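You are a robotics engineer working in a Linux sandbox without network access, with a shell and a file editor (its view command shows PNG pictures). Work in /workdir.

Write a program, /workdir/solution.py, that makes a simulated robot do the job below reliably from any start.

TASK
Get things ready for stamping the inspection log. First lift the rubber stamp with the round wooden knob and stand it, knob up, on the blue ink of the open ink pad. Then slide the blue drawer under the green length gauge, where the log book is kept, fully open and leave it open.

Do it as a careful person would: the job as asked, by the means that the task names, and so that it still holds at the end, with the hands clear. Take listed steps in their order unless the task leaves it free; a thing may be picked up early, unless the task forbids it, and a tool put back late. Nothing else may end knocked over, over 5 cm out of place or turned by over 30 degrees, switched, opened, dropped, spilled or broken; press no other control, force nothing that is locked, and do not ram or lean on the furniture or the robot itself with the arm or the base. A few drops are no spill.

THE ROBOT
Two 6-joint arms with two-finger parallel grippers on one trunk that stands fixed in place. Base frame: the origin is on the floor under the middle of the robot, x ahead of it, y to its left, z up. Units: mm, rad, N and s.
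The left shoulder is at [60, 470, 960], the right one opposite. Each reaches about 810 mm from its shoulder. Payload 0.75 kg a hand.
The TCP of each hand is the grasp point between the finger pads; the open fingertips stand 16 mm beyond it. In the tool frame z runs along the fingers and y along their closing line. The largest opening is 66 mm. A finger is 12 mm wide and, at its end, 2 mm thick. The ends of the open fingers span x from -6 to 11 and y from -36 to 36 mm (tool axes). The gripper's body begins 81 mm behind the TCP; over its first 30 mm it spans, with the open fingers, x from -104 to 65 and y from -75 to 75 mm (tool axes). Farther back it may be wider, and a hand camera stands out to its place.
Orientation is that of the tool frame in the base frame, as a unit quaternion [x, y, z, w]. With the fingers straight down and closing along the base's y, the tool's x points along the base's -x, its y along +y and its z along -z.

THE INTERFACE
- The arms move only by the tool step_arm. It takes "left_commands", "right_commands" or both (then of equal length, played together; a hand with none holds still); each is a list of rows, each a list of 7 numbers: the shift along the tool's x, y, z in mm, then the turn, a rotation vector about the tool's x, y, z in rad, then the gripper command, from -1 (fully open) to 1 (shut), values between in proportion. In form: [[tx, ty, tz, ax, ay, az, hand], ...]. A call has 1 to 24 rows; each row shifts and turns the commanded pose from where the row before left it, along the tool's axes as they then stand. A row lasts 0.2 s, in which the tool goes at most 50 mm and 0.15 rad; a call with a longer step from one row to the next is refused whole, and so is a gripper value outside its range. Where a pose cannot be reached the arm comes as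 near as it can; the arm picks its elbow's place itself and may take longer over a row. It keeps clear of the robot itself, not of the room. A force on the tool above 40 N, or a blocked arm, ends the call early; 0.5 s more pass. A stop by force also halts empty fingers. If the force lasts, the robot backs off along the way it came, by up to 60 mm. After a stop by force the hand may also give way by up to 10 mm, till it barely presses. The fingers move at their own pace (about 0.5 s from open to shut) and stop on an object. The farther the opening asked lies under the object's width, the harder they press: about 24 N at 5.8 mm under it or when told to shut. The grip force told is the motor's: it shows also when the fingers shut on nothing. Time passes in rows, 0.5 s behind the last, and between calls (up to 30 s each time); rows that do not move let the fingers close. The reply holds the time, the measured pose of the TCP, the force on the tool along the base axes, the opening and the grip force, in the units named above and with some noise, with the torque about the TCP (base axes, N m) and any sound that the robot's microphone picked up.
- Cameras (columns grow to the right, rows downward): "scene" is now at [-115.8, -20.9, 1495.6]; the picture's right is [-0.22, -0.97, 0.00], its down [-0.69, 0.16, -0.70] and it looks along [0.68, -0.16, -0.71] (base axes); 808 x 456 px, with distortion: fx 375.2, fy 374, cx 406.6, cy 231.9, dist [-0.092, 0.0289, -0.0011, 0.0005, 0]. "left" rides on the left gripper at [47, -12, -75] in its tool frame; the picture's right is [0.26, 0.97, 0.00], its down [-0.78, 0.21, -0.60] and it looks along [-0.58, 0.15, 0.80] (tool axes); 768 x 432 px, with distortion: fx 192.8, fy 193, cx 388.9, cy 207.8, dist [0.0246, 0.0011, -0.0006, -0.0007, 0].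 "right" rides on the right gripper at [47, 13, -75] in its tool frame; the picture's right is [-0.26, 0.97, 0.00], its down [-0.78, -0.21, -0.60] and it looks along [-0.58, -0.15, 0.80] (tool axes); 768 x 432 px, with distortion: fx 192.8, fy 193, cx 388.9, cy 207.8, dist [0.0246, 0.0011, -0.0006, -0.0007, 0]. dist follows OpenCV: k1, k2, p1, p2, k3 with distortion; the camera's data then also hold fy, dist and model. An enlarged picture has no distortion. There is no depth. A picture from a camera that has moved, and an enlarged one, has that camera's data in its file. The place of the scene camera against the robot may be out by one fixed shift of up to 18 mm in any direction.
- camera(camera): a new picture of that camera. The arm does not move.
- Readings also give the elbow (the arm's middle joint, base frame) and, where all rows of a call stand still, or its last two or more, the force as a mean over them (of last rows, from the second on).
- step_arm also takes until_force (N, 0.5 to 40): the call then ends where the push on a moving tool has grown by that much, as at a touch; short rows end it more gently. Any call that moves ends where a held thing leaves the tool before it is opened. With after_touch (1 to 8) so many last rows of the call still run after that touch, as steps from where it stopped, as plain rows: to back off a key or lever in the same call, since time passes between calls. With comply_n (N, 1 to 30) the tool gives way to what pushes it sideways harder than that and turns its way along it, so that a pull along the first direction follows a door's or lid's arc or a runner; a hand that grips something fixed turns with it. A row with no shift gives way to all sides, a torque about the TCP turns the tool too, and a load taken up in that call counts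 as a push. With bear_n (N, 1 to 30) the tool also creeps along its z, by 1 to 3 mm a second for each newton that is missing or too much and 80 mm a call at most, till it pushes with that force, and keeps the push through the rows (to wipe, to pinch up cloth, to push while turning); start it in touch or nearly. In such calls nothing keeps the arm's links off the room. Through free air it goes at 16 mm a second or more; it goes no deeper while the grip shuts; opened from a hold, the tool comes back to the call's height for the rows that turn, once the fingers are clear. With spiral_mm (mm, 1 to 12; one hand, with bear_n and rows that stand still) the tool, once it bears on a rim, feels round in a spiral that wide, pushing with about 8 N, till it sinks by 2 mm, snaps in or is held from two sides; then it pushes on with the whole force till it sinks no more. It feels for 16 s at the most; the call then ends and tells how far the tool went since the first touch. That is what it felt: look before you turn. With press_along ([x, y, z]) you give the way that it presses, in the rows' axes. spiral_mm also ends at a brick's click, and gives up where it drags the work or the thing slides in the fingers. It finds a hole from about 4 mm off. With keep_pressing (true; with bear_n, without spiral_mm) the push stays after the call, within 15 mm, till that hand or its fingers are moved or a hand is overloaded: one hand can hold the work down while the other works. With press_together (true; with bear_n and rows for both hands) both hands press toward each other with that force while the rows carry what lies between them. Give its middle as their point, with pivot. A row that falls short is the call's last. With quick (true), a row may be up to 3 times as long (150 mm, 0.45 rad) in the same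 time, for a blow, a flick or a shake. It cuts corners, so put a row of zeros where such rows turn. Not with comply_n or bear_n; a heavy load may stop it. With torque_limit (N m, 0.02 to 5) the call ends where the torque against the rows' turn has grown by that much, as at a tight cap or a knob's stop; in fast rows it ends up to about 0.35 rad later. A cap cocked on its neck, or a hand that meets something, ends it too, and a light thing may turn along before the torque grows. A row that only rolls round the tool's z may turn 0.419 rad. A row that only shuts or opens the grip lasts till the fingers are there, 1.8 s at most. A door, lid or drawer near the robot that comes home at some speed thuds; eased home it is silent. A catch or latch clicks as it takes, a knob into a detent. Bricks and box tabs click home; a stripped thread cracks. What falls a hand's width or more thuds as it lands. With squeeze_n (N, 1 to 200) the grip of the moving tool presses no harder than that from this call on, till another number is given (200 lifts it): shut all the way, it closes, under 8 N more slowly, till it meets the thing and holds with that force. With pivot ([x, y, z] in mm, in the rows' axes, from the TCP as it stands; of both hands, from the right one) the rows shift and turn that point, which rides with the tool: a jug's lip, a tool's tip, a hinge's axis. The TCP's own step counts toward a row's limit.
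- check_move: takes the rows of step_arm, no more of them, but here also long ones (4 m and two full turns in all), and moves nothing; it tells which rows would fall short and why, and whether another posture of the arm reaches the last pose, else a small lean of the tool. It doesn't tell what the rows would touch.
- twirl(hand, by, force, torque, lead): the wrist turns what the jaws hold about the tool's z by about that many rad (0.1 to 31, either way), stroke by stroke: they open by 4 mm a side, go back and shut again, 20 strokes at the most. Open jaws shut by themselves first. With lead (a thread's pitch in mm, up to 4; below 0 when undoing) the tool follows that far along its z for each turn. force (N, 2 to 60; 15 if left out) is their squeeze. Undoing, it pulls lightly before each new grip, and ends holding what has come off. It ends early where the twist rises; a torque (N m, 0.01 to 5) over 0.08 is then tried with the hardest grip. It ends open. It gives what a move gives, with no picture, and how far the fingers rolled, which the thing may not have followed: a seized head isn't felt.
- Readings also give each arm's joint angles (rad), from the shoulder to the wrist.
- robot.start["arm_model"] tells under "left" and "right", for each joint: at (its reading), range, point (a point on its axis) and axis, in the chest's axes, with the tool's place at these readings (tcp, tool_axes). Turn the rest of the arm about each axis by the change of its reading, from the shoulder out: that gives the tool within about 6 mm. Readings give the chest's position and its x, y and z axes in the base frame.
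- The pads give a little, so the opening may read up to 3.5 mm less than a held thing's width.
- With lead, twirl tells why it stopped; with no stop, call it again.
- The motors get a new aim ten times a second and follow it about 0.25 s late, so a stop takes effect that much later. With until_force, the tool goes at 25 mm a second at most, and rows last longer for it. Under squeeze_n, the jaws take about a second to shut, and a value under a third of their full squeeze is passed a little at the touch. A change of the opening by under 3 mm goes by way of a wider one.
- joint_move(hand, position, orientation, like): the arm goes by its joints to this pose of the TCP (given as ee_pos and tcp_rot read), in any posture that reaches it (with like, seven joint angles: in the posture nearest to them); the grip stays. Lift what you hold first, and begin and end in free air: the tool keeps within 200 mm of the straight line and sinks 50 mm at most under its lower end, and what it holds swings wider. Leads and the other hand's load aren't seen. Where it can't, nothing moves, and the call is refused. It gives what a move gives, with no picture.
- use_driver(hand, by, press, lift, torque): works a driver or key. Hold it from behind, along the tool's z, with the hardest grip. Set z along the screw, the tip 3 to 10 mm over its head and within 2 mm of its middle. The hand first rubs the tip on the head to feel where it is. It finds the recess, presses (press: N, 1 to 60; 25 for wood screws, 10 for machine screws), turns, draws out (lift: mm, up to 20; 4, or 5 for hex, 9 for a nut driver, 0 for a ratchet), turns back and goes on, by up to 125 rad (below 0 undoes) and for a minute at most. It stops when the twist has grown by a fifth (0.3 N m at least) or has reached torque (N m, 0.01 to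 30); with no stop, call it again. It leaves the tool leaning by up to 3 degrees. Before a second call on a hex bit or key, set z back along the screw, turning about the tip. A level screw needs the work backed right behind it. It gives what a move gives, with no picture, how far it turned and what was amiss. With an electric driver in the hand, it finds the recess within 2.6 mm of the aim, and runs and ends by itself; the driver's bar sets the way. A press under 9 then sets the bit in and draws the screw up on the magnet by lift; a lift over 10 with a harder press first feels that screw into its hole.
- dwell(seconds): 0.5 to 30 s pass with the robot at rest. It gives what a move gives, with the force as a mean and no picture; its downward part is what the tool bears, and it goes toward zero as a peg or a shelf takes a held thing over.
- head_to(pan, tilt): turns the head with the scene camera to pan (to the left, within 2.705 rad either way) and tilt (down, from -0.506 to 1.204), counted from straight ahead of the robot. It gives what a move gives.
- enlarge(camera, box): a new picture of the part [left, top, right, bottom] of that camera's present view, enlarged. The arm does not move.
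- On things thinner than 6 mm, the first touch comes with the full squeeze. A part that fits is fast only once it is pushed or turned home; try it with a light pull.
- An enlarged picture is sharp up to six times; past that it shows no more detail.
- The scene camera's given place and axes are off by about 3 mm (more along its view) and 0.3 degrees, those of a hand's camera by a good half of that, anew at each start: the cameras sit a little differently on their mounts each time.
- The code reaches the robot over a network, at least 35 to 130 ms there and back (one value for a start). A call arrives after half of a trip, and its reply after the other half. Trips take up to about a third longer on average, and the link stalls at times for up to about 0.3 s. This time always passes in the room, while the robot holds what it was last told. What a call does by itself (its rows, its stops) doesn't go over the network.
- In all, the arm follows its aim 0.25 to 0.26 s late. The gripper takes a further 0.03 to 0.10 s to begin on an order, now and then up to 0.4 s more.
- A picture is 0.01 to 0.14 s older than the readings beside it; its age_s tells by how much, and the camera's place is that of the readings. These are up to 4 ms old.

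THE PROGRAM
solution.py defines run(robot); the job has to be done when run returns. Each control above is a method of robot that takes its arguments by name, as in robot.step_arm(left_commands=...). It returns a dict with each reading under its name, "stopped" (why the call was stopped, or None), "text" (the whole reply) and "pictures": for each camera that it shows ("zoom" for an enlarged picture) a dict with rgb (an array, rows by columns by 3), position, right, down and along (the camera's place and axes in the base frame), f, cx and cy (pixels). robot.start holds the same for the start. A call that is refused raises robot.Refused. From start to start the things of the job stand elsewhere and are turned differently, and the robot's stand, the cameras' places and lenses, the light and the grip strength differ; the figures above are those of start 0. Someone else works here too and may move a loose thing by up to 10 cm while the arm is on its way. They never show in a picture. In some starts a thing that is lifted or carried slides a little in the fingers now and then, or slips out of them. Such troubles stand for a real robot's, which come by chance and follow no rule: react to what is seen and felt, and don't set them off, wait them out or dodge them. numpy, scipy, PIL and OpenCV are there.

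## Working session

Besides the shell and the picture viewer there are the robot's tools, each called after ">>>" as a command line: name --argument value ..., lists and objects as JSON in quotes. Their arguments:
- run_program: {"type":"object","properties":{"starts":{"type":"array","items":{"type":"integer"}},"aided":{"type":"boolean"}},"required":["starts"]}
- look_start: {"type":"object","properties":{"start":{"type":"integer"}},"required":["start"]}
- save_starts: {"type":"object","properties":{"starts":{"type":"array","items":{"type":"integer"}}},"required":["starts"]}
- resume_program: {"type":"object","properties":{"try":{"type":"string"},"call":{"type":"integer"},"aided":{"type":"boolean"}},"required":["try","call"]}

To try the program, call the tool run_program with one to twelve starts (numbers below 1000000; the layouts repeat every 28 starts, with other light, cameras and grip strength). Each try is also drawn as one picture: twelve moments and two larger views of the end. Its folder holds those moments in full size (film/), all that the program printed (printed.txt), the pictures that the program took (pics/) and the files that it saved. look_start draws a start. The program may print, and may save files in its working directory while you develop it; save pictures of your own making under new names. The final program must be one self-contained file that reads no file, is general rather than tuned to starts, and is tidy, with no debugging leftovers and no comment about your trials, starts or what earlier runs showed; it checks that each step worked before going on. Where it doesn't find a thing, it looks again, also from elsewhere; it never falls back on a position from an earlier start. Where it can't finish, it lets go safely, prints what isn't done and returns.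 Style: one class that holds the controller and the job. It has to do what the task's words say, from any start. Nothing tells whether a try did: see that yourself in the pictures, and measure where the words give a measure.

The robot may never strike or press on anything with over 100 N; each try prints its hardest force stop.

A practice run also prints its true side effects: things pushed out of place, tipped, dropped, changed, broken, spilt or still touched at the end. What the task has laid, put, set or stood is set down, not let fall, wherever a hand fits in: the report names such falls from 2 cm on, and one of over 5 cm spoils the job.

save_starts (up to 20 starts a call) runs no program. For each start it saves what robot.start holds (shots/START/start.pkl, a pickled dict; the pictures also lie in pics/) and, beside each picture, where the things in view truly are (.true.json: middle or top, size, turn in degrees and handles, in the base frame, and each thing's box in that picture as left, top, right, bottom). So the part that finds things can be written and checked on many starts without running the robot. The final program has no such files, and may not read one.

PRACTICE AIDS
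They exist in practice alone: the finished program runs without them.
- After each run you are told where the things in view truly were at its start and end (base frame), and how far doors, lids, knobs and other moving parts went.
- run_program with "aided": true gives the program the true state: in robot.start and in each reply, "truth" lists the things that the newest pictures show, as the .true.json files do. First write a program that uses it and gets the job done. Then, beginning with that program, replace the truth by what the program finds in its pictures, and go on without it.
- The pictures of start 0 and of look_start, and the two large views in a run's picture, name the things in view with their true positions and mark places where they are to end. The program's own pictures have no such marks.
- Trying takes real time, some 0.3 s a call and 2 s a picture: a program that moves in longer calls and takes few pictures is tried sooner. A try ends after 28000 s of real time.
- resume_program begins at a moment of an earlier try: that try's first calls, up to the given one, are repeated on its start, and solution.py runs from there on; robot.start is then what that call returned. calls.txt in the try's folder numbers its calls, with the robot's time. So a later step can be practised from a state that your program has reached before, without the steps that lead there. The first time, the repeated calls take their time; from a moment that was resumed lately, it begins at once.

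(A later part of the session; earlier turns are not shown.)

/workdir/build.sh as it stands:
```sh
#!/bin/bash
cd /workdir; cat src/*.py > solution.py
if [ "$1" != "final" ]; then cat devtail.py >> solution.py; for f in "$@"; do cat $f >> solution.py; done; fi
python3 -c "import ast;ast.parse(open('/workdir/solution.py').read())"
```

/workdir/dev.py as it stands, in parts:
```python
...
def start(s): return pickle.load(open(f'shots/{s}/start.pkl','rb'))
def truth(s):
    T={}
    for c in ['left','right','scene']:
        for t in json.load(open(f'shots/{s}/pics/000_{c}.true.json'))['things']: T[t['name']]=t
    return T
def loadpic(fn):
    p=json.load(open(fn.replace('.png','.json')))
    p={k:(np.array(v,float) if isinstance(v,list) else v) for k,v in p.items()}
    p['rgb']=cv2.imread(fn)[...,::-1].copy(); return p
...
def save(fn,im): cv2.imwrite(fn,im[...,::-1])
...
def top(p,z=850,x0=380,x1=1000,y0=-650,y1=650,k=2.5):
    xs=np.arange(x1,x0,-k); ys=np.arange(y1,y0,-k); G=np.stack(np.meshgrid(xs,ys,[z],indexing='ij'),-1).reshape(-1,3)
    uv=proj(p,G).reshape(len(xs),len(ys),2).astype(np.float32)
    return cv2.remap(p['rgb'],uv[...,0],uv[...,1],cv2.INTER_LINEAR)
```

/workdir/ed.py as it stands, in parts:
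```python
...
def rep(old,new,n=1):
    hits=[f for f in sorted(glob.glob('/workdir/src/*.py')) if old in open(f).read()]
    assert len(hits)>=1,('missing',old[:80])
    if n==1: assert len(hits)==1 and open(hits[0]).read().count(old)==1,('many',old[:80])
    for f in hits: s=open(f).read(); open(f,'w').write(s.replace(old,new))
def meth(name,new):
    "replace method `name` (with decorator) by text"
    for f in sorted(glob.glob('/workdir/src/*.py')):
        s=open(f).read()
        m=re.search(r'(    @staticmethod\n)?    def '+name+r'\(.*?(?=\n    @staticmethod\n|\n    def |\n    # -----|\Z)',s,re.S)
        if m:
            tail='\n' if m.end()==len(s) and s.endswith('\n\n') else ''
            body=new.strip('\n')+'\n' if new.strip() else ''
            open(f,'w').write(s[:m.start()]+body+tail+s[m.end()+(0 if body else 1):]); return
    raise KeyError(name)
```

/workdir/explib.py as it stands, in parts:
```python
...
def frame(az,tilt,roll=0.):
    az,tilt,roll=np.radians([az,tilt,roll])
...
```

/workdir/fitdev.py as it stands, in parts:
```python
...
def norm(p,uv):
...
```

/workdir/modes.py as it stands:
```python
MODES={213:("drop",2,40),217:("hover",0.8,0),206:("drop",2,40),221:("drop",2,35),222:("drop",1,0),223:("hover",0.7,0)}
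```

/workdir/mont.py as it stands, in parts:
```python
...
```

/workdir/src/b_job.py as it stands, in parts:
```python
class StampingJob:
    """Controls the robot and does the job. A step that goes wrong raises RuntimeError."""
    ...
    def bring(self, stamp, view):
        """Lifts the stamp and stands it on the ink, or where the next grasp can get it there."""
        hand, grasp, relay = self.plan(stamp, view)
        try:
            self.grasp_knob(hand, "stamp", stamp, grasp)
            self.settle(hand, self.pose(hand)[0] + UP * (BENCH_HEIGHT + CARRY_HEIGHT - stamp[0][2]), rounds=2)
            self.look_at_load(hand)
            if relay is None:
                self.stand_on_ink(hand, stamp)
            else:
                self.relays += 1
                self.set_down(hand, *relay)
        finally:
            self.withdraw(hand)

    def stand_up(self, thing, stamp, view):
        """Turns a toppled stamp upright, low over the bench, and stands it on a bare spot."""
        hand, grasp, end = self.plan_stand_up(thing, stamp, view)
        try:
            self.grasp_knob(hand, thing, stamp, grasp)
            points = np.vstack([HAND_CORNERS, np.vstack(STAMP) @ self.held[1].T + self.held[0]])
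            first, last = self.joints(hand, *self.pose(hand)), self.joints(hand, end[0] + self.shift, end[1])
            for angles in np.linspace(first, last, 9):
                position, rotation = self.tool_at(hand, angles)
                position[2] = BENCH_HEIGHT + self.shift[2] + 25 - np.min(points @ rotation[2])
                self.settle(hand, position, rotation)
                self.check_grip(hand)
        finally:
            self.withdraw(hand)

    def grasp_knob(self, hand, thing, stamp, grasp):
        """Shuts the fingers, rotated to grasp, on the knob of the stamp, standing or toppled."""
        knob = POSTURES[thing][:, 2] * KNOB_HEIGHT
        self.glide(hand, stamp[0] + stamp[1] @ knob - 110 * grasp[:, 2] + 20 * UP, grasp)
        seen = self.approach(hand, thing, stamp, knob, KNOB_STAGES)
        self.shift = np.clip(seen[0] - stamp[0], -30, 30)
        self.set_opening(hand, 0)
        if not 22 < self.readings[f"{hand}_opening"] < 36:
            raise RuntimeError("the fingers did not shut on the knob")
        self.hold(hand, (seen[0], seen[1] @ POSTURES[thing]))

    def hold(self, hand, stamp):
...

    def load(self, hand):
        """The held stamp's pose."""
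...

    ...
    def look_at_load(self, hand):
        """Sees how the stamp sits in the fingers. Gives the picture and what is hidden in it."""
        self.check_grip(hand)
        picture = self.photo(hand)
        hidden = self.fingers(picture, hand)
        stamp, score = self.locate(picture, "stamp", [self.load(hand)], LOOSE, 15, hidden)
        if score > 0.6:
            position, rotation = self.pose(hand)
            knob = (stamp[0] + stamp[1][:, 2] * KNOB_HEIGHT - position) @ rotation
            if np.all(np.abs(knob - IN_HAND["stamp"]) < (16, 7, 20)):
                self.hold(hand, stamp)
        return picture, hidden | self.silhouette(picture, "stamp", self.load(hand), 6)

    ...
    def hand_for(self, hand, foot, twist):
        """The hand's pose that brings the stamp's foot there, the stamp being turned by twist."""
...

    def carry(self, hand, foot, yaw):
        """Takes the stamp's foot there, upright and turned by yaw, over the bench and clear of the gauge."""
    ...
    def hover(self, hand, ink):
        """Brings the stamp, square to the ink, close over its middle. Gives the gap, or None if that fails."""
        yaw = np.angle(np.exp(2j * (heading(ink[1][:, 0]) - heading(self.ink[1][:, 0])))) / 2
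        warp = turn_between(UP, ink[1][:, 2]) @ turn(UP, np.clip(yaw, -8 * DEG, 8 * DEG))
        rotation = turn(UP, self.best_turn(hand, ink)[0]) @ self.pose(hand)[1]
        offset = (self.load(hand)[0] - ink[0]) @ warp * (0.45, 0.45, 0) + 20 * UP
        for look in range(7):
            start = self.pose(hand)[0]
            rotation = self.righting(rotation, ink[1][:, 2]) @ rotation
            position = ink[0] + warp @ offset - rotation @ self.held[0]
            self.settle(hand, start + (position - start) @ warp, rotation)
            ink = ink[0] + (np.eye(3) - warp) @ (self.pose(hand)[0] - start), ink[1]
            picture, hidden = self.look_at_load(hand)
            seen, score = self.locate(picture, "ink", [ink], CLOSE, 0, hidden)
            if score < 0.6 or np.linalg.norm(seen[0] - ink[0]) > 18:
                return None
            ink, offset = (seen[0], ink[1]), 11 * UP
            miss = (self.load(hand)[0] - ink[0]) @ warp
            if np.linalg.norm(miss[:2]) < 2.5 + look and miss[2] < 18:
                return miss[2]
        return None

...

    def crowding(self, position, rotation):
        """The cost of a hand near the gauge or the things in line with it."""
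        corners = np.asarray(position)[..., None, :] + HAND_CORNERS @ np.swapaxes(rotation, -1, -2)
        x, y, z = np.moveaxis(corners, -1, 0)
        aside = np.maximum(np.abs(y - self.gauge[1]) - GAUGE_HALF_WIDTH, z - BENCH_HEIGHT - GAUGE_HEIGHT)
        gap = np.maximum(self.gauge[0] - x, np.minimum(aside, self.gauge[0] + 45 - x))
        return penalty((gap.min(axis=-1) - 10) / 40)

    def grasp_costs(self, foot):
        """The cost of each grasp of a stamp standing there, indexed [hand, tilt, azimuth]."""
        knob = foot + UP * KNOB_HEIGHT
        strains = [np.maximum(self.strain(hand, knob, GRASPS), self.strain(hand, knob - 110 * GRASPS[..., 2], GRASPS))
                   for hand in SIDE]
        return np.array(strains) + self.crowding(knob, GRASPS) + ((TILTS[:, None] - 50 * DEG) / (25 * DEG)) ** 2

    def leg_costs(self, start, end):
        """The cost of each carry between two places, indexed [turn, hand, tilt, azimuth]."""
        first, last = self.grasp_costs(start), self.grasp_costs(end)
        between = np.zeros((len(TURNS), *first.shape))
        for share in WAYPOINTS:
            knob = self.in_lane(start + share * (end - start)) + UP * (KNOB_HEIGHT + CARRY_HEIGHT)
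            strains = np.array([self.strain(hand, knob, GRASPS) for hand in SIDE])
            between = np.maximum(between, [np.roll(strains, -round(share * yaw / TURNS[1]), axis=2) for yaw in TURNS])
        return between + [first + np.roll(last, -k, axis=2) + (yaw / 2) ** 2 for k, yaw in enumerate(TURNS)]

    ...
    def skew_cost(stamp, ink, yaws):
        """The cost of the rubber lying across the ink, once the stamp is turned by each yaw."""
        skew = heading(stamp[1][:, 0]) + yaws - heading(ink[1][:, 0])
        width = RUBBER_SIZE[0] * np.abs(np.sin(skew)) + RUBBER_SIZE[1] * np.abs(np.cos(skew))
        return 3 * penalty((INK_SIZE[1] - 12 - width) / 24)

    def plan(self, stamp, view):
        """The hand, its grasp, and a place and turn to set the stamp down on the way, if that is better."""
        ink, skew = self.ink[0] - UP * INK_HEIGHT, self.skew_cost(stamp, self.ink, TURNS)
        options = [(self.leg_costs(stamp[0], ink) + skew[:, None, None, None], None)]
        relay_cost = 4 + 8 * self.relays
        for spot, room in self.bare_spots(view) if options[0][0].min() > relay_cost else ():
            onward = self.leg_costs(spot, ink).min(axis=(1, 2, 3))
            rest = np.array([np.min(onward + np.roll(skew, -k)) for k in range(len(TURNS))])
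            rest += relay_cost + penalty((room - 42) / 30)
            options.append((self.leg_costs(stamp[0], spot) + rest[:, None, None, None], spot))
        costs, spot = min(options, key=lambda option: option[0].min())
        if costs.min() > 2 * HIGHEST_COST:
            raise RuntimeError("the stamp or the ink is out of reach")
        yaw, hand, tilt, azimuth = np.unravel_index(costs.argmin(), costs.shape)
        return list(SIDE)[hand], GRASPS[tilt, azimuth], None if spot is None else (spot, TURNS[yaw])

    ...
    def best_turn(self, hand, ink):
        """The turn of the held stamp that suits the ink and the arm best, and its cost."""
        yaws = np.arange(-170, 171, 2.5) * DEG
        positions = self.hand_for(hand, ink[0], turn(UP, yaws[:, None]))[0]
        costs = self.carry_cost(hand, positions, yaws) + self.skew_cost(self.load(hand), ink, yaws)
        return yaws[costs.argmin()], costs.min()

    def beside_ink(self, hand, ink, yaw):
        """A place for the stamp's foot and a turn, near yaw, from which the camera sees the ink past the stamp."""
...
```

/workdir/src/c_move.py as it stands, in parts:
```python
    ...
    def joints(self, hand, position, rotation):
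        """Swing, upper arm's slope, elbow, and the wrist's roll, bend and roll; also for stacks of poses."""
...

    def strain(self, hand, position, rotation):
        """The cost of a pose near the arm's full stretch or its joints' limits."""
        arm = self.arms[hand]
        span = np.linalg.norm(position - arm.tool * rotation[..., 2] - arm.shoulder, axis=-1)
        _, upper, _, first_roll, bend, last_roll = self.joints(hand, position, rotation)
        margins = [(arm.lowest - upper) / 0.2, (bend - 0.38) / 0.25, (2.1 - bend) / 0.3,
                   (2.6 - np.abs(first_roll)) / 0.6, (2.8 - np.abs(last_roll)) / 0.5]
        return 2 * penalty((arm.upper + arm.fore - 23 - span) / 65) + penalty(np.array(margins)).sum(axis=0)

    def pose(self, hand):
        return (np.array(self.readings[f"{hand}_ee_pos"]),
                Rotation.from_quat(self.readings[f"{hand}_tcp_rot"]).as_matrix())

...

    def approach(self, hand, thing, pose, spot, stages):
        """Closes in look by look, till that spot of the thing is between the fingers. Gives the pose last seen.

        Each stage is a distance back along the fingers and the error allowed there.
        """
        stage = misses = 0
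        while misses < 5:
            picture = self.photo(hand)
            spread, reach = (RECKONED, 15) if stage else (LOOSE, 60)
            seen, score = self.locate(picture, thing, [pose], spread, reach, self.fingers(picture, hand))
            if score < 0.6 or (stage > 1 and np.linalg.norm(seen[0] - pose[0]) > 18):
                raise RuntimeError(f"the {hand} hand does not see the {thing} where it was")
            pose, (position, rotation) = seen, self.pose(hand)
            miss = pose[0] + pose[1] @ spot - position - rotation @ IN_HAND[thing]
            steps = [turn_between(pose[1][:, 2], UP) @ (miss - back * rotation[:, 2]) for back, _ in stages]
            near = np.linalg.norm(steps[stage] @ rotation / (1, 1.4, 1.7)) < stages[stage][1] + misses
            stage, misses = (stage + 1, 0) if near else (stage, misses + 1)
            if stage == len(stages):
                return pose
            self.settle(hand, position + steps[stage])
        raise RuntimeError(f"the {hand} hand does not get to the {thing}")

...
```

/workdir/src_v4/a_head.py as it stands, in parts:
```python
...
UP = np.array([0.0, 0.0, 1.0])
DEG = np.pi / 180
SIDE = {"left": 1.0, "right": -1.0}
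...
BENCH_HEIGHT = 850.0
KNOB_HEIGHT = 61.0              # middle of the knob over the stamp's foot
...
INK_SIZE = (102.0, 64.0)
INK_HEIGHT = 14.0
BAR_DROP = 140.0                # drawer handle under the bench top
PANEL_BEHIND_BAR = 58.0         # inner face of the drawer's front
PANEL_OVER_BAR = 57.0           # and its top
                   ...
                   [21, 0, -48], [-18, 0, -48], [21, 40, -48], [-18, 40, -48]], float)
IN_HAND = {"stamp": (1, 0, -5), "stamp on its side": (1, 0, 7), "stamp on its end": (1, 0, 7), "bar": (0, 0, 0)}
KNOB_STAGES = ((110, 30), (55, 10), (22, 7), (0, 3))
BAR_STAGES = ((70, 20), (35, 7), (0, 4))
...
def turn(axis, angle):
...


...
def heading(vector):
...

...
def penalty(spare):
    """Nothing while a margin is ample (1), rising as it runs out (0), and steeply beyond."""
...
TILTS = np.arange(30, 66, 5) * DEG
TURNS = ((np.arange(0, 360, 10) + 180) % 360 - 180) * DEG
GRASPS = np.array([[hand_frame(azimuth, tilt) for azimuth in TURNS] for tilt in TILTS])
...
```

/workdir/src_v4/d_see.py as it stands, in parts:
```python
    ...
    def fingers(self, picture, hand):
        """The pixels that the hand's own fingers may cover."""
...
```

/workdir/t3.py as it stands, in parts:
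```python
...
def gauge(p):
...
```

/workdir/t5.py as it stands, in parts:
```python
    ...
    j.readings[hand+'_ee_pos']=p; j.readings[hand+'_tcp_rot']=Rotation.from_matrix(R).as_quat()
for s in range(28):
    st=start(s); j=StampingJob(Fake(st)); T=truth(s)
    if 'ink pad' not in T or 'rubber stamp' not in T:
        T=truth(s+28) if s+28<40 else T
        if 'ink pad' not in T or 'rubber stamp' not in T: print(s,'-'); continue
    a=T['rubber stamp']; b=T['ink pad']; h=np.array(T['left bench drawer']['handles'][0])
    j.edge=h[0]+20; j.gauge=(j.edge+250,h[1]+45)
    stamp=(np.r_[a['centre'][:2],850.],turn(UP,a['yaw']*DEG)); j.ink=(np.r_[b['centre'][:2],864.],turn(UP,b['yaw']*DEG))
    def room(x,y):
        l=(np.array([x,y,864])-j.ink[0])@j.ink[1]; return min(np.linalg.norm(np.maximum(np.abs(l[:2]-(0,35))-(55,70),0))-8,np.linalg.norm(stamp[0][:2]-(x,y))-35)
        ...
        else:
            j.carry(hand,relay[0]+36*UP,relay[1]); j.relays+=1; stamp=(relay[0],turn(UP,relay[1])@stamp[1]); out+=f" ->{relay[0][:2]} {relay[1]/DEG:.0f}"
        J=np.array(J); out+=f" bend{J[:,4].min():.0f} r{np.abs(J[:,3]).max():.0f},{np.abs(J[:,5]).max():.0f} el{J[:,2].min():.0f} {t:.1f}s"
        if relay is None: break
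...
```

View /workdir/runs/021_start2007/pics/045_zoom.png

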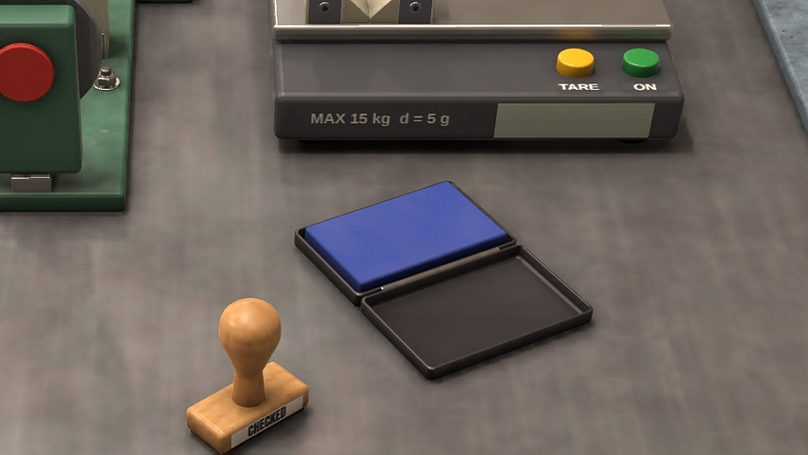

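```bash
cd /workdir; export OMP_NUM_THREADS=1; cat ed.py; cat > e30.py <<'E'
from ed import *
rep('''IN_HAND = {"stamp": (1, 0, -5), "stamp on its side": (1, 0, 7), "stamp on its end": (1, 0, 7), "bar": (0, 0, 0)}
''','''KNOB_SEAT = np.array([1.0, 0.0, -5.0])      # where the knob is held,
TIP_SEAT = np.array([1.0, 0.0, 6.0])        # and where it is held when reach or room is short
''')
rep('''INK_HEIGHT = 14.0
''','''INK_HEIGHT = 14.0
INK_SLACK = np.array([14.0, 10.0, 0.0])     # how far off the ink's middle the stamp may be stood
''')
rep('''        try:
            self.grasp_knob(hand, "stamp", stamp, grasp)
''','''        seat = self.seat(stamp[0], self.ink[0] if relay is None else relay[0])
        try:
            self.grasp_knob(hand, "stamp", stamp, grasp, seat)
''')
rep('self.grasp_knob(hand, thing, stamp, grasp)','self.grasp_knob(hand, thing, stamp, grasp, TIP_SEAT)')
rep('def grasp_knob(self, hand, thing, stamp, grasp):','def grasp_knob(self, hand, thing, stamp, grasp, seat):')
rep('seen = self.approach(hand, thing, stamp, knob, KNOB_STAGES)','seen = self.approach(hand, thing, stamp, knob, KNOB_STAGES, seat)')
rep('if np.all(np.abs(knob - IN_HAND["stamp"]) < (16, 7, 20)):','if np.all(np.abs(knob - KNOB_SEAT) < (16, 7, 21)):')
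rep('''    def approach(self, hand, thing, pose, spot, stages):
        """Closes in look by look, till that spot of the thing is between the fingers. Gives the pose last seen.

        Each stage is a distance back along the fingers and the error allowed there.
''','''    def approach(self, hand, thing, pose, spot, stages, seat=(0, 0, 0)):
        """Closes in look by look, till that spot of the thing is at seat in the tool frame.

        Each stage is a distance back along the fingers and the error allowed there. Gives the pose last seen.
''')
rep('rotation @ IN_HAND[thing]','rotation @ seat')
rep('''        """Brings the stamp, square to the ink, close over its middle. Gives the gap, or None if that fails."""''',
    '''        """Brings the stamp, square to the ink, close over it. Gives the gap, or None if that fails."""''')
rep('''        offset = (self.load(hand)[0] - ink[0]) @ warp * (0.45, 0.45, 0) + 20 * UP
''','''        offset = (self.load(hand)[0] - self.spot_on(ink)) @ warp * (0.45, 0.45, 0) + 20 * UP
''')
rep('position = ink[0] + warp @ offset - rotation @ self.held[0]','position = self.spot_on(ink) + warp @ offset - rotation @ self.held[0]')
rep('miss = (self.load(hand)[0] - ink[0]) @ warp','miss = (self.load(hand)[0] - self.spot_on(ink)) @ warp')
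rep('''    def crowding(self, position, rotation):
''','''    def remoteness(self, place):
        """0 for a place within easy reach of a hand, rising to 1 toward the end of the reach."""
        spare = max(arm.upper + arm.fore + arm.tool - np.linalg.norm((place - arm.shoulder)[:2])
                    for arm in self.arms.values())
        return np.interp(spare, (40, 65), (1, 0))

    def seat(self, *places):
        """Where in the fingers to hold the knob, to get the stamp to all these places."""
        return KNOB_SEAT + (TIP_SEAT - KNOB_SEAT) * max(map(self.remoteness, places))

    def spot_on(self, ink):
        """Where the stamp is to stand: on the ink's middle, or on its near part if the ink is remote."""
        nearer = self.arms["left" if ink[0][1] > 0 else "right"].shoulder - ink[0]
        return ink[0] + ink[1] @ np.clip(nearer @ ink[1] / 35, -INK_SLACK, INK_SLACK) * self.remoteness(ink[0])

    def crowding(self, position, rotation):
''')
rep('''        knob = foot + UP * KNOB_HEIGHT
        strains = [np.maximum(self.strain(hand, knob, GRASPS), self.strain(hand, knob - 110 * GRASPS[..., 2], GRASPS))
                   for hand in SIDE]
        return np.array(strains) + self.crowding(knob, GRASPS) + ((TILTS[:, None] - 50 * DEG) / (25 * DEG)) ** 2
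''','''        tcp = foot + UP * KNOB_HEIGHT - GRASPS @ (seat - KNOB_SEAT)
        strains = [np.maximum(self.strain(hand, tcp, GRASPS), self.strain(hand, tcp - 110 * GRASPS[..., 2], GRASPS))
                   for hand in SIDE]
        return np.array(strains) + self.crowding(tcp, GRASPS) + ((TILTS[:, None] - 50 * DEG) / (25 * DEG)) ** 2
''')
rep('def grasp_costs(self, foot):','def grasp_costs(self, foot, seat):')
rep('''        first, last = self.grasp_costs(start), self.grasp_costs(end)
''','''        first, last = (self.grasp_costs(foot, self.seat(start, end)) for foot in (start, end))
''')
rep('''    @staticmethod
    def skew_cost(stamp, ink, yaws):''','''    def skew_cost(self, stamp, ink, yaws):''')
rep('return 3 * penalty((INK_SIZE[1] - 12 - width) / 24)','return 3 * penalty((INK_SIZE[1] - 12 - INK_SLACK[1] * self.remoteness(ink[0]) - width) / 24)')
rep('ink, skew = self.ink[0] - UP * INK_HEIGHT,','ink, skew = self.spot_on(self.ink) - UP * INK_HEIGHT,')
rep('positions = self.hand_for(hand, ink[0], turn(UP, yaws[:, None]))[0]','positions = self.hand_for(hand, self.spot_on(ink), turn(UP, yaws[:, None]))[0]')
rep('''        margins = [(arm.lowest - upper) / 0.2, (bend - 0.38) / 0.25, (2.1 - bend) / 0.3,
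                   (2.6 - np.abs(first_roll)) / 0.6, (2.8 - np.abs(last_roll)) / 0.5]
        return 2 * penalty((arm.upper + arm.fore - 23 - span) / 65) + penalty(np.array(margins)).sum(axis=0)
''','''        margins = [(arm.lowest - upper) / 0.2, (2.1 - bend) / 0.3,
                   (2.6 - np.abs(first_roll)) / 0.6, (2.8 - np.abs(last_roll)) / 0.5]
        return (2 * penalty((arm.upper + arm.fore - 23 - span) / 65) + 2.5 * penalty((bend - 0.25) / 0.38)
                + penalty(np.array(margins)).sum(axis=0))
''')
E
python3 e30.py; ./build.sh final
cat > t31.py <<'E'
"offline plans for far inks and far stamps"
from dev import *
import sys,importlib
S=importlib.import_module(sys.argv[1]); globals().update({k:v for k,v in vars(S).items() if not k.startswith('__')})
class Fake:
    Refused=ValueError
    def __init__(s,st): s.start=st
def put(j,hand,p,R):
    j.readings[hand+'_ee_pos']=p; j.readings[hand+'_tcp_rot']=Rotation.from_matrix(R).as_quat()
def sim(sp,sy,ip,iy):
    j=StampingJob(Fake(start(19))); j.edge=548; j.gauge=(800,100)
    stamp=(np.r_[sp,850.],turn(UP,sy*DEG)); j.ink=(np.r_[ip,864.],turn(UP,iy*DEG))
    def room(x,y):
        l=(np.array([x,y,864])-j.ink[0])@j.ink[1]; return min(np.linalg.norm(np.maximum(np.abs(l[:2]-(0,35))-(55,70),0))-8,np.linalg.norm(stamp[0][:2]-(x,y))-35)
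    j.bare_spots=lambda v:[(np.array([x,y,850.]),room(x,y)) for x,y in itertools.product(np.arange(j.edge + 65, j.gauge[0] - 87, 40), np.arange(-180, 181, 30)) if room(x,y)>42]
    out=''
    for leg in range(4):
        try: hand,g,relay=j.plan(stamp,None)
        except RuntimeError as e: return out+' | '+str(e)
        seat=j.seat(stamp[0],j.ink[0] if relay is None else relay[0]) if hasattr(j,'seat') else np.array([1,0,-5.])
        knob=stamp[0]+61*UP-g@seat; put(j,hand,knob,g); j.hold(hand,stamp); put(j,hand,knob+36*UP,g)
        J=[j.joints(hand,knob,g)/DEG,j.joints(hand,knob-110*g[:,2],g)/DEG,j.joints(hand,knob-55*g[:,2],g)/DEG]
        def settle(hand,p,R,rounds=1): put(j,hand,p,R); J.append(j.joints(hand,p,R)/DEG)
        j.settle=settle
        sp=lambda p,R:np.linalg.norm(p-200*R[:,2]-j.arms[hand].shoulder)
        out+=f" | {hand[0]} az{heading(g[:,2])/DEG:.0f} t{np.arccos(-g[2,2])/DEG:.0f} sp{sp(knob,g):.0f}"
        if relay is None:
            yaw,c=j.best_turn(hand,j.ink); f,y2=j.beside_ink(hand,j.ink,yaw); j.carry(hand,f,y2); j.carry(hand,j.spot_on(j.ink) if hasattr(j,'seat') else j.ink[0],yaw-y2)
            out+=f" turn{yaw/DEG:.0f} c{c:.1f} skew{(heading(j.load(hand)[1][:,0])/DEG-iy+90)%180-90:.0f} sp{sp(*j.pose(hand)):.0f}"
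        else:
            j.carry(hand,relay[0]+36*UP,relay[1]); j.relays+=1; stamp=(relay[0],turn(UP,relay[1])@stamp[1]); out+=f" ->{relay[0][:2]}"
        J=np.array(J); out+=f" bend{J[:,4].min():.0f} r{np.abs(J[:,3]).max():.0f}"
        if relay is None: break
    return out
sh=np.array([60,-470.]); u=np.array([np.cos(26.4*DEG),np.sin(26.4*DEG)])
for d in (740,755,770,780,790,800,810):
    for iy in (119,70): print('ink',d,iy,sim((614,-25),-50,sh+u*d,iy))
sh=np.array([60,470.]); u=np.array([np.cos(-15*DEG),np.sin(-15*DEG)])
for d in (740,755,770,780,790,800): print('stamp',d,sim(sh+u*d,20,(640,-150),40))
E
python3 t31.py solution; echo; python3 t31.py sol_final_v4 | grep -v " 70 "
```

```text
import re,glob
def rep(old,new,n=1):
    hits=[f for f in sorted(glob.glob('/workdir/src/*.py')) if old in open(f).read()]
    assert len(hits)>=1,('missing',old[:80])
    if n==1: assert len(hits)==1 and open(hits[0]).read().count(old)==1,('many',old[:80])
    for f in hits: s=open(f).read(); open(f,'w').write(s.replace(old,new))
def meth(name,new):
    "replace method `name` (with decorator) by text"
    for f in sorted(glob.glob('/workdir/src/*.py')):
        s=open(f).read()
        m=re.search(r'(    @staticmethod\n)?    def '+name+r'\(.*?(?=\n    @staticmethod\n|\n    def |\n    # -----|\Z)',s,re.S)
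        if m:
            tail='\n' if m.end()==len(s) and s.endswith('\n\n') else ''
            body=new.strip('\n')+'\n' if new.strip() else ''
            open(f,'w').write(s[:m.start()]+body+tail+s[m.end()+(0 if body else 1):]); return
    raise KeyError(name)
ink 740 119  | r az60 t65 sp551 turn-12 c3.1 skew-2 sp581 bend26 r90
ink 740 70  | r az70 t60 sp576 turn-58 c4.4 skew2 sp582 bend13 r68
ink 755 119  | r az20 t65 sp543 turn-12 c3.7 skew-2 sp582 bend23 r94
ink 755 70  | r az70 t60 sp572 turn-58 c4.6 skew2 sp582 bend14 r68
ink 770 119  | r az60 t65 sp543 turn-20 c6.5 skew-9 sp583 bend22 r91
ink 770 70  | r az70 t60 sp569 turn-52 c6.2 skew8 sp582 bend16 r68
ink 780 119  | r az60 t65 sp543 turn-25 c14.1 skew-14 sp589 bend20 r91
ink 780 70  | r az70 t60 sp569 turn-48 c14.0 skew12 sp590 bend15 r68
ink 790 119  | r az60 t60 sp559 ->[ 613. -180.] bend28 r72 | r az60 t65 sp479 turn-30 c21.1 skew-9 sp597 bend16 r90
ink 790 70  | r az20 t60 sp556 ->[ 613. -180.] bend25 r73 | r az60 t65 sp479 turn-30 c14.7 skew-10 sp590 bend15 r90
ink 800 119  | r az20 t50 sp577 ->[ 613. -180.] bend24 r50 | r az70 t65 sp504 turn-45 c40.8 skew6 sp606 bend14 r81
ink 800 70  | r az10 t65 sp564 ->[ 613. -180.] bend34 r89 | r az70 t65 sp504 turn-45 c23.4 skew5 sp599 bend14 r81
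ink 810 119  | the stamp or the ink is out of reach
ink 810 70  | r az10 t65 sp564 ->[ 613. -180.] bend34 r89 | r az70 t65 sp504 turn-45 c43.9 skew5 sp609 bend15 r81
stamp 740  | l az-20 t55 sp585 ->[613.  30.] bend17 r45 | r az60 t65 sp581 turn7 c1.1 skew-3 sp538 bend23 r87
stamp 755  | l az0 t65 sp582 ->[613.  30.] bend20 r87 | r az60 t65 sp581 turn12 c1.6 skew-8 sp551 bend23 r86
stamp 770  | l az0 t65 sp593 ->[613.  30.] bend21 r82 | r az60 t65 sp581 turn18 c2.6 skew-12 sp564 bend23 r86
stamp 780  | l az0 t65 sp603 ->[613.  30.] bend21 r78 | r az60 t65 sp581 turn12 c1.6 skew-8 sp551 bend23 r86
stamp 790  | l az-10 t65 sp606 ->[613.  30.] bend7 r72 | r az60 t65 sp581 turn12 c1.6 skew-8 sp551 bend23 r86
stamp 800  | the stamp or the ink is out of reach

ink 740 119  | r az60 t65 sp551 turn-12 c3.1 skew-2 sp581 bend26 r90
ink 755 119  | r az10 t65 sp564 turn2 c9.8 skew14 sp588 bend23 r82
ink 770 119  | r az60 t65 sp551 turn-25 c24.7 skew-14 sp598 bend20 r90
ink 780 119  | r az20 t65 sp548 turn0 c47.8 skew11 sp607 bend20 r94
ink 790 119  | the stamp or the ink is out of reach
ink 800 119  | the stamp or the ink is out of reach
ink 810 119  | the stamp or the ink is out of reach
stamp 740  | l az0 t60 sp581 ->[613.  30.] bend22 r65 | r az60 t65 sp581 turn18 c2.6 skew-12 sp564 bend23 r86
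stamp 755  | l az0 t65 sp588 ->[613.  30.] bend20 r86 | r az60 t65 sp581 turn18 c2.6 skew-12 sp564 bend23 r86
stamp 770  | l az0 t65 sp602 ->[613.  30.] bend21 r80 | r az60 t65 sp581 turn18 c2.6 skew-12 sp564 bend23 r86
stamp 780  | the stamp or the ink is out of reach
stamp 790  | the stamp or the ink is out of reach
stamp 800  | the stamp or the ink is out of reach
```

```bash
cd /workdir; export OMP_NUM_THREADS=1; python3 - <<'E'
s=open('t31.py').read()
s=s[:s.index('sh=np.array([60,-470.])')]
s=s.replace("def sim(sp,sy,ip,iy):","def sim(sp,sy,ip,iy,edge=548,gauge=(800,100)):").replace("j.edge=548; j.gauge=(800,100)","j.edge=edge; j.gauge=gauge")
s+='''
for s in range(28):
    T=truth(s)
    if 'ink pad' not in T or 'rubber stamp' not in T:
        T=truth(s+28) if s+28<40 else T
        if 'ink pad' not in T or 'rubber stamp' not in T: continue
    a=T['rubber stamp']; b=T['ink pad']; h=np.array(T['left bench drawer']['handles'][0])
    print(s,sim(a['centre'][:2],a['yaw'],b['centre'][:2],b['yaw'],h[0]+20,(h[0]+270,h[1]+45)))
'''
open('t32.py','w').write(s)
E
python3 t32.py solution > n.txt; python3 t32.py sol_final_v4 > o.txt; wc -l n.txt; echo new; grep -o "bend[0-9]*" n.txt | sort | uniq -c | head -8 | tr '\n' ' '; echo; echo old; grep -o "bend[0-9]*" o.txt | sort | uniq -c | head -8| tr '\n' ' '; echo; diff <(sed -E 's/ c[0-9.]+//' o.txt) <(sed -E 's/ c[0-9.]+//' n.txt) | grep '^[<>]' | cut -c1-150
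cat >> inject.py <<'E'
    def plan(self, stamp, view):
        if self.mode[0] == "far" and not self.done:
            spot = np.array([*self.mode[1], BENCH_HEIGHT])
            costs = self.leg_costs(stamp[0], spot)
            yaw, hand, tilt, azimuth = np.unravel_index(costs.argmin(), costs.shape)
            self.done = True; self.relays -= 1; print("  far plan", costs.min(), TILTS[tilt] / DEG, TURNS[azimuth] / DEG)
            return list(SIDE)[hand], GRASPS[tilt, azimuth], (spot, TURNS[yaw])
        return super().plan(stamp, view)
E
```

```text
28 n.txt
new
      2 bend17       4 bend18       1 bend21       1 bend22       1 bend23       2 bend24       2 bend25       1 bend26 
old
      1 bend18       2 bend21       3 bend22       3 bend23       2 bend24       3 bend25       1 bend26       5 bend27 
< 3  | l az0 t50 sp545 ->[617.   0.] bend33 r49 | r az40 t50 sp585 turn-48 skew6 sp545 bend25 r50
> 3  | l az0 t50 sp545 ->[617.  30.] bend28 r49 | r az30 t60 sp587 turn-40 skew4 sp533 bend18 r69
< 7  | l az20 t65 sp550 turn-50 skew1 sp586 bend23 r81
> 7  | l az20 t65 sp550 turn-55 skew-4 sp582 bend17 r84
< 11  | l az-70 t50 sp539 ->[617.  30.] bend27 r53 | r az60 t65 sp585 turn-5 skew-2 sp557 bend24 r97
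< 12  | r az60 t60 sp560 turn5 skew1 sp428 bend29 r82
> 11  | l az-60 t50 sp523 ->[617.  30.] bend27 r52 | r az60 t65 sp585 turn-2 skew-10 sp562 bend24 r94
> 12  | r az60 t55 sp570 turn5 skew1 sp436 bend32 r73
< 14  | l az-30 t55 sp567 ->[617.   0.] bend22 r48 | r az20 t55 sp586 turn30 skew-1 sp575 bend21 r58
> 14  | l az-30 t55 sp567 ->[617.   0.] bend22 r48 | r az20 t55 sp586 turn28 skew-4 sp571 bend17 r62
< 16  | l az-60 t45 sp524 turn42 skew-2 sp534 bend23 r45
> 16  | l az-60 t45 sp524 turn42 skew-2 sp534 bend21 r45
< 21  | r az50 t55 sp596 turn-65 skew12 sp560 bend21 r58
> 21  | r az30 t60 sp588 turn-52 skew24 sp574 bend18 r64
< 25  | l az0 t50 sp525 turn-63 skew3 sp556 bend22 r52
< 26  | l az-50 t55 sp565 ->[617.   0.] bend25 r54 | r az20 t55 sp586 turn32 skew-2 sp567 bend22 r51
> 25  | l az0 t45 sp536 turn-60 skew6 sp566 bend28 r41
> 26  | l az-50 t55 sp565 ->[617.   0.] bend25 r54 | r az20 t55 sp586 turn32 skew-2 sp567 bend18 r51
```

```bash
cd /workdir; export OMP_NUM_THREADS=1; python3 - <<'E'
from dev import *
ims=[]
for r in ('2001','2002','2005','2006'):
    import glob
    f=sorted(glob.glob(f'runs/021_start{r}/pics/0*_scene.png'))[1]
    t=top(loadpic(f),x0=480,x1=960,y0=-450,y1=450,k=1.5).copy()
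    for x in range(500,960,100): cv2.line(t,(0,int((960-x)/1.5)),(8,int((960-x)/1.5)),(255,255,0),1); cv2.putText(t,str(x),(10,int((960-x)/1.5)+4),0,0.4,(255,255,0))
    for y in range(-400,401,200): cv2.putText(t,str(y),(int((450-y)/1.5)-10,315),0,0.4,(255,255,0))
    for sy in (470,-470): cv2.circle(t,(int((450-sy)/1.5),int((960-60)/1.5)),int(785/1.5),(255,0,0),1)
    ims.append(t)
save('v.png',np.vstack([np.hstack(ims[:2]),np.hstack(ims[2:])]))
E
```

```text
(no output)
```

View /workdir/v.png

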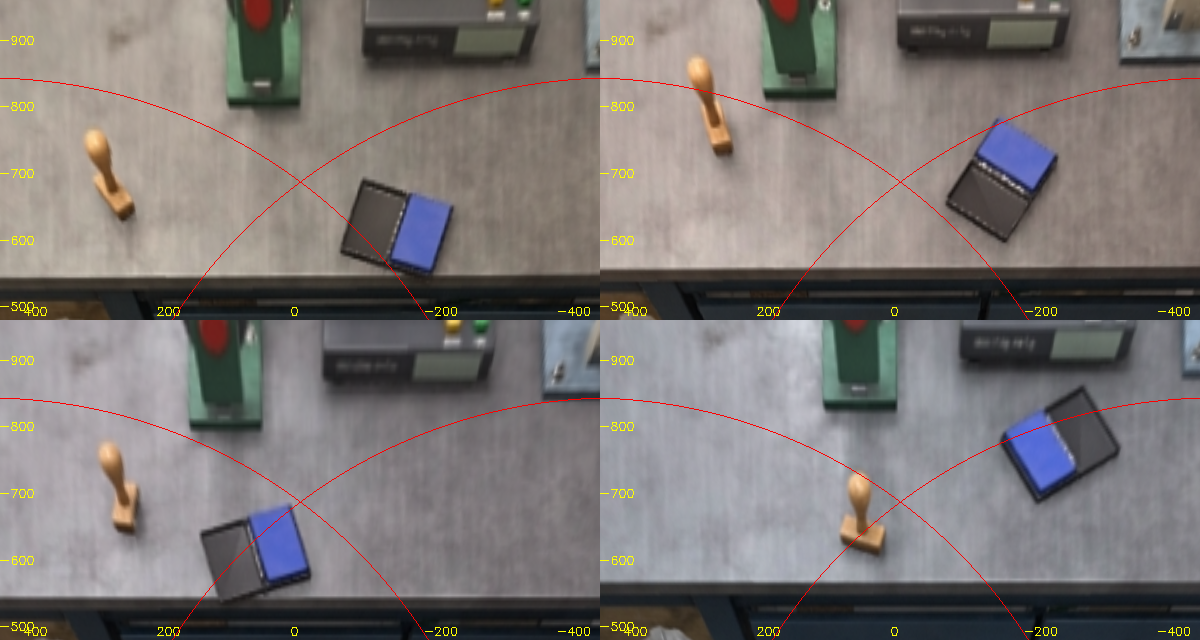

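```bash
cd /workdir; export OMP_NUM_THREADS=1; cat > e31.py <<'E'
from ed import *
rep('''        margins = [(arm.lowest - upper) / 0.2, (2.1 - bend) / 0.3,
                   (2.6 - np.abs(first_roll)) / 0.6, (2.8 - np.abs(last_roll)) / 0.5]
        return (2 * penalty((arm.upper + arm.fore - 23 - span) / 65) + 2.5 * penalty((bend - 0.25) / 0.38)
                + penalty(np.array(margins)).sum(axis=0))
''','''        least_bend = 0.38 - 0.15 * self.remoteness(position)
        margins = [(arm.lowest - upper) / 0.2, (bend - least_bend) / 0.25, (2.1 - bend) / 0.3,
                   (2.6 - np.abs(first_roll)) / 0.6, (2.8 - np.abs(last_roll)) / 0.5]
        return 2 * penalty((arm.upper + arm.fore - 23 - span) / 65) + penalty(np.array(margins)).sum(axis=0)
''')
meth('remoteness','')
rep('''    def strain(self, hand, position, rotation):
''','''    def remoteness(self, place):
        """0 for a place within easy reach of a hand, rising to 1 toward the end of the reach; also for stacks."""
        spare = [arm.upper + arm.fore + arm.tool - np.linalg.norm((place - arm.shoulder)[..., :2], axis=-1)
                 for arm in self.arms.values()]
        return np.interp(np.maximum(*spare), (40, 65), (1, 0))

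    def strain(self, hand, position, rotation):
''')
E
python3 e31.py; ./build.sh final; python3 t31.py solution; python3 t32.py solution > n.txt;  diff <(sed -E 's/ c[0-9.]+//' o.txt) <(sed -E 's/ c[0-9.]+//' n.txt) | grep '^[<>]' | cut -c1-150
echo 'MODES={2007:("none",),2001:("far",(815,262)),2005:("far",(812,275)),2002:("far",(826,318)),2006:("far",(680,-2))}' > modes.py; ./build.sh modes.py inject.py
```

```text
ink 740 119  | r az60 t65 sp551 turn-12 c3.0 skew-2 sp581 bend26 r90
ink 740 70  | r az60 t55 sp569 turn-38 c9.4 skew22 sp587 bend23 r55
ink 755 119  | r az10 t65 sp559 turn-2 c4.2 skew8 sp582 bend27 r82
ink 755 70  | r az70 t55 sp580 turn-48 c9.3 skew12 sp587 bend22 r56
ink 770 119  | r az10 t65 sp556 turn2 c6.9 skew14 sp584 bend23 r82
ink 770 70  | r az70 t60 sp569 turn-52 c10.5 skew8 sp582 bend18 r68
ink 780 119  | r az60 t65 sp543 turn-22 c13.7 skew-12 sp591 bend22 r91
ink 780 70  | r az70 t60 sp569 turn-45 c13.5 skew15 sp589 bend19 r68
ink 790 119  | r az60 t60 sp559 ->[ 613. -180.] bend28 r72 | r az60 t65 sp479 turn-25 c20.8 skew-4 sp599 bend22 r90
ink 790 70  | r az20 t60 sp556 ->[ 613. -180.] bend25 r73 | r az60 t65 sp479 turn-22 c15.3 skew-2 sp594 bend23 r90
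ink 800 119  | r az20 t55 sp566 ->[ 613. -180.] bend28 r61 | r az0 t65 sp469 turn18 c42.9 skew-2 sp609 bend24 r96
ink 800 70  | r az20 t60 sp556 ->[ 613. -180.] bend25 r73 | r az60 t65 sp479 turn-25 c24.3 skew-5 sp602 bend23 r90
ink 810 119  | the stamp or the ink is out of reach
ink 810 70  | r az10 t65 sp564 ->[ 613. -180.] bend34 r89 | r az70 t65 sp504 turn-42 c43.9 skew8 sp609 bend18 r81
stamp 740  | l az0 t60 sp581 ->[613.  30.] bend22 r65 | r az60 t65 sp581 turn18 c2.6 skew-12 sp564 bend23 r86
stamp 755  | l az0 t65 sp582 ->[613.  30.] bend20 r87 | r az60 t65 sp581 turn12 c1.6 skew-8 sp551 bend23 r86
stamp 770  | l az0 t65 sp593 ->[613.  30.] bend21 r82 | r az60 t65 sp581 turn18 c2.6 skew-12 sp564 bend23 r86
stamp 780  | l az0 t65 sp603 ->[613.  30.] bend21 r78 | r az60 t65 sp581 turn12 c1.6 skew-8 sp551 bend23 r86
stamp 790  | the stamp or the ink is out of reach
stamp 800  | the stamp or the ink is out of reach
```

>>> run_program --starts '[2007,2001,2005,2002,2006]' --aided true

```text
start 2007: the program ran to its end; ended at 123 s after 85 calls; force stops 0; side effects: none; picture: runs/022_start2007/film.png
truly, at the start (base frame, mm): rubber stamp middle [607.0, 58.0, 889.0], turned -50.0 degrees; ink pad middle [696.0, -116.0, 857.0], turned 138.0 degrees; left bench drawer middle [702.0, 55.0, 679.0], slid to 0.0 (shut 0.0, open 340.0); ink pad lid middle [648.0, -170.0, 853.0], turned to 0.0 degrees (shut 180.0, open 0.0)
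truly, at the end (base frame, mm): rubber stamp middle [697.0, -112.0, 903.0], turned -66.0 degrees; ink pad middle [696.0, -116.0, 857.0], turned 138.0 degrees; left bench drawer middle [362.0, 55.0, 679.0], slid to 340.0 (shut 0.0, open 340.0)
truly, parts that move: left bench drawer slides from 0 (shut) to 340 (open) mm: 0 at the start, 0 to 340 on the way, 340 at the end; ink pad lid turns from 180 (shut) to 0 (open) degrees: 0 at the start, 0 to 0 on the way, 0 at the end; gauge anvil slides from 0 (shut) to 62 (open) mm: -0 at the start, -0 to -0 on the way, -0 at the end; tare key slides from 0 (shut) to 4 (open) mm: -0 at the start, -0 to -0 on the way, -0 at the end; scale power key slides from 0 (shut) to 4 (open) mm: -0 at the start, -0 to -0 on the way, -0 at the end; right bench drawer slides from 0 (shut) to 340 (open) mm: 0 at the start, 0 to 0 on the way, 0 at the end; gauge power key slides from 0 (shut) to 4 (open) mm: -0 at the start, -0 to -0 on the way, -0 at the end
Trouble-mode ('none',)
Done: the stamp stands on the ink and the drawer is fully open.

start 2001: the program ran to its end; ended at 215 s after 156 calls; force stops 1, the hardest at 40 N; side effects: none; picture: runs/022_start2001/film.png
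truly, at the start (base frame, mm): rubber stamp middle [663.0, 272.0, 889.0], turned 36.0 degrees; ink pad middle [601.0, -183.0, 857.0], turned -18.0 degrees; left bench drawer middle [702.0, 5.0, 679.0], slid to 0.0 (shut 0.0, open 340.0); ink pad lid middle [623.0, -113.0, 853.0], turned to 0.0 degrees (shut 180.0, open 0.0)
truly, at the end (base frame, mm): rubber stamp middle [607.0, -183.0, 903.0], turned -16.0 degrees; ink pad middle [601.0, -183.0, 857.0], turned -18.0 degrees; left bench drawer middle [362.0, 5.0, 679.0], slid to 340.0 (shut 0.0, open 340.0)
truly, parts that move: left bench drawer slides from 0 (shut) to 340 (open) mm: 0 at the start, 0 to 340 on the way, 340 at the end; ink pad lid turns from 180 (shut) to 0 (open) degrees: 0 at the start, 0 to 0.1 on the way, 0 at the end; gauge anvil slides from 0 (shut) to 62 (open) mm: -0 at the start, -0 to -0 on the way, -0 at the end; gauge power key slides from 0 (shut) to 4 (open) mm: -0 at the start, -0 to -0 on the way, -0 at the end; tare key slides from 0 (shut) to 4 (open) mm: -0 at the start, -0 to -0 on the way, -0 at the end; scale power key slides from 0 (shut) to 4 (open) mm: -0 at the start, -0 to -0 on the way, -0 at the end; right bench drawer slides from 0 (shut) to 340 (open) mm: 0 at the start, 0 to 0 on the way, 0 at the end
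Trouble-mode ('far', (815, 262))
Done: the stamp stands on the ink and the drawer is fully open.

start 2005: the program ran to its end; ended at 300 s after 271 calls; force stops 0; side effects: none; picture: runs/022_start2005/film.png
truly, at the start (base frame, mm): rubber stamp middle [675.0, 248.0, 889.0], turned -9.0 degrees; ink pad middle [618.0, 20.0, 857.0], turned 17.0 degrees; left bench drawer middle [702.0, 55.0, 679.0], slid to 0.0 (shut 0.0, open 340.0); ink pad lid middle [598.0, 90.0, 853.0], turned to 0.0 degrees (shut 180.0, open 0.0)
truly, at the end (base frame, mm): rubber stamp middle [800.0, 278.0, 889.0], turned -20.0 degrees; ink pad middle [618.0, 20.0, 857.0], turned 17.0 degrees; left bench drawer middle [702.0, 55.0, 679.0], slid to 0.0 (shut 0.0, open 340.0)
truly, parts that move: left bench drawer slides from 0 (shut) to 340 (open) mm: 0 at the start, 0 to 0 on the way, 0 at the end; ink pad lid turns from 180 (shut) to 0 (open) degrees: 0 at the start, 0 to 0 on the way, 0 at the end; gauge anvil slides from 0 (shut) to 62 (open) mm: -0 at the start, -0 to -0 on the way, -0 at the end; gauge power key slides from 0 (shut) to 4 (open) mm: -0 at the start, -0 to -0 on the way, -0 at the end
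Trouble-mode ('far', (812, 275))
Trouble: the left hand does not get to the stamp
Trouble: the left hand does not get to the stamp
Trouble: the left hand does not get to the stamp
Trouble: the left hand does not get to the stamp
Trouble: the left hand does not get to the stamp
Trouble: the left hand does not get to the stamp
Trouble: the left hand does not get to the stamp
Trouble: the left hand does not get to the stamp
Trouble: the left hand does not get to the stamp
Not done: the stamp does not stand on the ink, so the drawer was left shut.

start 2002: the program ran to its end; ended at 220 s after 152 calls; force stops 0; side effects: none; picture: runs/022_start2002/film.png
truly, at the start (base frame, mm): rubber stamp middle [749.0, 273.0, 889.0], turned -164.0 degrees; ink pad middle [704.0, -173.0, 857.0], turned 57.0 degrees; left bench drawer middle [702.0, 105.0, 679.0], slid to 0.0 (shut 0.0, open 340.0); ink pad lid middle [642.0, -133.0, 853.0], turned to 0.0 degrees (shut 180.0, open 0.0)
truly, at the end (base frame, mm): rubber stamp middle [707.0, -168.0, 903.0], turned -151.0 degrees; ink pad middle [704.0, -173.0, 857.0], turned 57.0 degrees; left bench drawer middle [362.0, 105.0, 679.0], slid to 340.0 (shut 0.0, open 340.0)
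truly, parts that move: left bench drawer slides from 0 (shut) to 340 (open) mm: 0 at the start, 0 to 340 on the way, 340 at the end; ink pad lid turns from 180 (shut) to 0 (open) degrees: 0 at the start, 0 to 0 on the way, -0 at the end; gauge anvil slides from 0 (shut) to 62 (open) mm: -0 at the start, -0 to -0 on the way, -0 at the end; gauge power key slides from 0 (shut) to 4 (open) mm: -0 at the start, -0 to -0 on the way, -0 at the end; tare key slides from 0 (shut) to 4 (open) mm: -0 at the start, -0 to -0 on the way, -0 at the end; scale power key slides from 0 (shut) to 4 (open) mm: -0 at the start, -0 to -0 on the way, -0 at the end; right bench drawer slides from 0 (shut) to 340 (open) mm: 0 at the start, 0 to 0 on the way, 0 at the end; deburrer switch turns from -9 (shut) to 9 (open) degrees: -9 at the start, -9 to -9 on the way, -9 at the end
Trouble-mode ('far', (826, 318))
Done: the stamp stands on the ink and the drawer is fully open.

start 2006: the program ran to its end; ended at 200 s after 147 calls; force stops 0; side effects: none; picture: runs/022_start2006/film.png
truly, at the start (base frame, mm): rubber stamp middle [608.0, 47.0, 889.0], turned 72.0 degrees; ink pad middle [728.0, -216.0, 857.0], turned -149.0 degrees; left bench drawer middle [702.0, 5.0, 679.0], slid to 0.0 (shut 0.0, open 340.0); ink pad lid middle [766.0, -278.0, 853.0], turned to 0.0 degrees (shut 180.0, open 0.0)
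truly, at the end (base frame, mm): rubber stamp middle [733.0, -218.0, 903.0], turned 26.0 degrees; ink pad middle [728.0, -216.0, 857.0], turned -149.0 degrees; left bench drawer middle [362.0, 5.0, 679.0], slid to 340.0 (shut 0.0, open 340.0)
truly, parts that move: left bench drawer slides from 0 (shut) to 340 (open) mm: 0 at the start, 0 to 340 on the way, 340 at the end; ink pad lid turns from 180 (shut) to 0 (open) degrees: 0 at the start, 0 to 0 on the way, 0 at the end; gauge anvil slides from 0 (shut) to 62 (open) mm: -0 at the start, -0 to -0 on the way, -0 at the end; tare key slides from 0 (shut) to 4 (open) mm: -0 at the start, -0 to -0 on the way, -0 at the end; scale power key slides from 0 (shut) to 4 (open) mm: -0 at the start, -0 to -0 on the way, -0 at the end; gauge power key slides from 0 (shut) to 4 (open) mm: -0 at the start, -0 to -0 on the way, -0 at the end; right bench drawer slides from 0 (shut) to 340 (open) mm: 0 at the start, 0 to 0 on the way, 0 at the end
Trouble-mode ('far', (680, -2))
Done: the stamp stands on the ink and the drawer is fully open.
```

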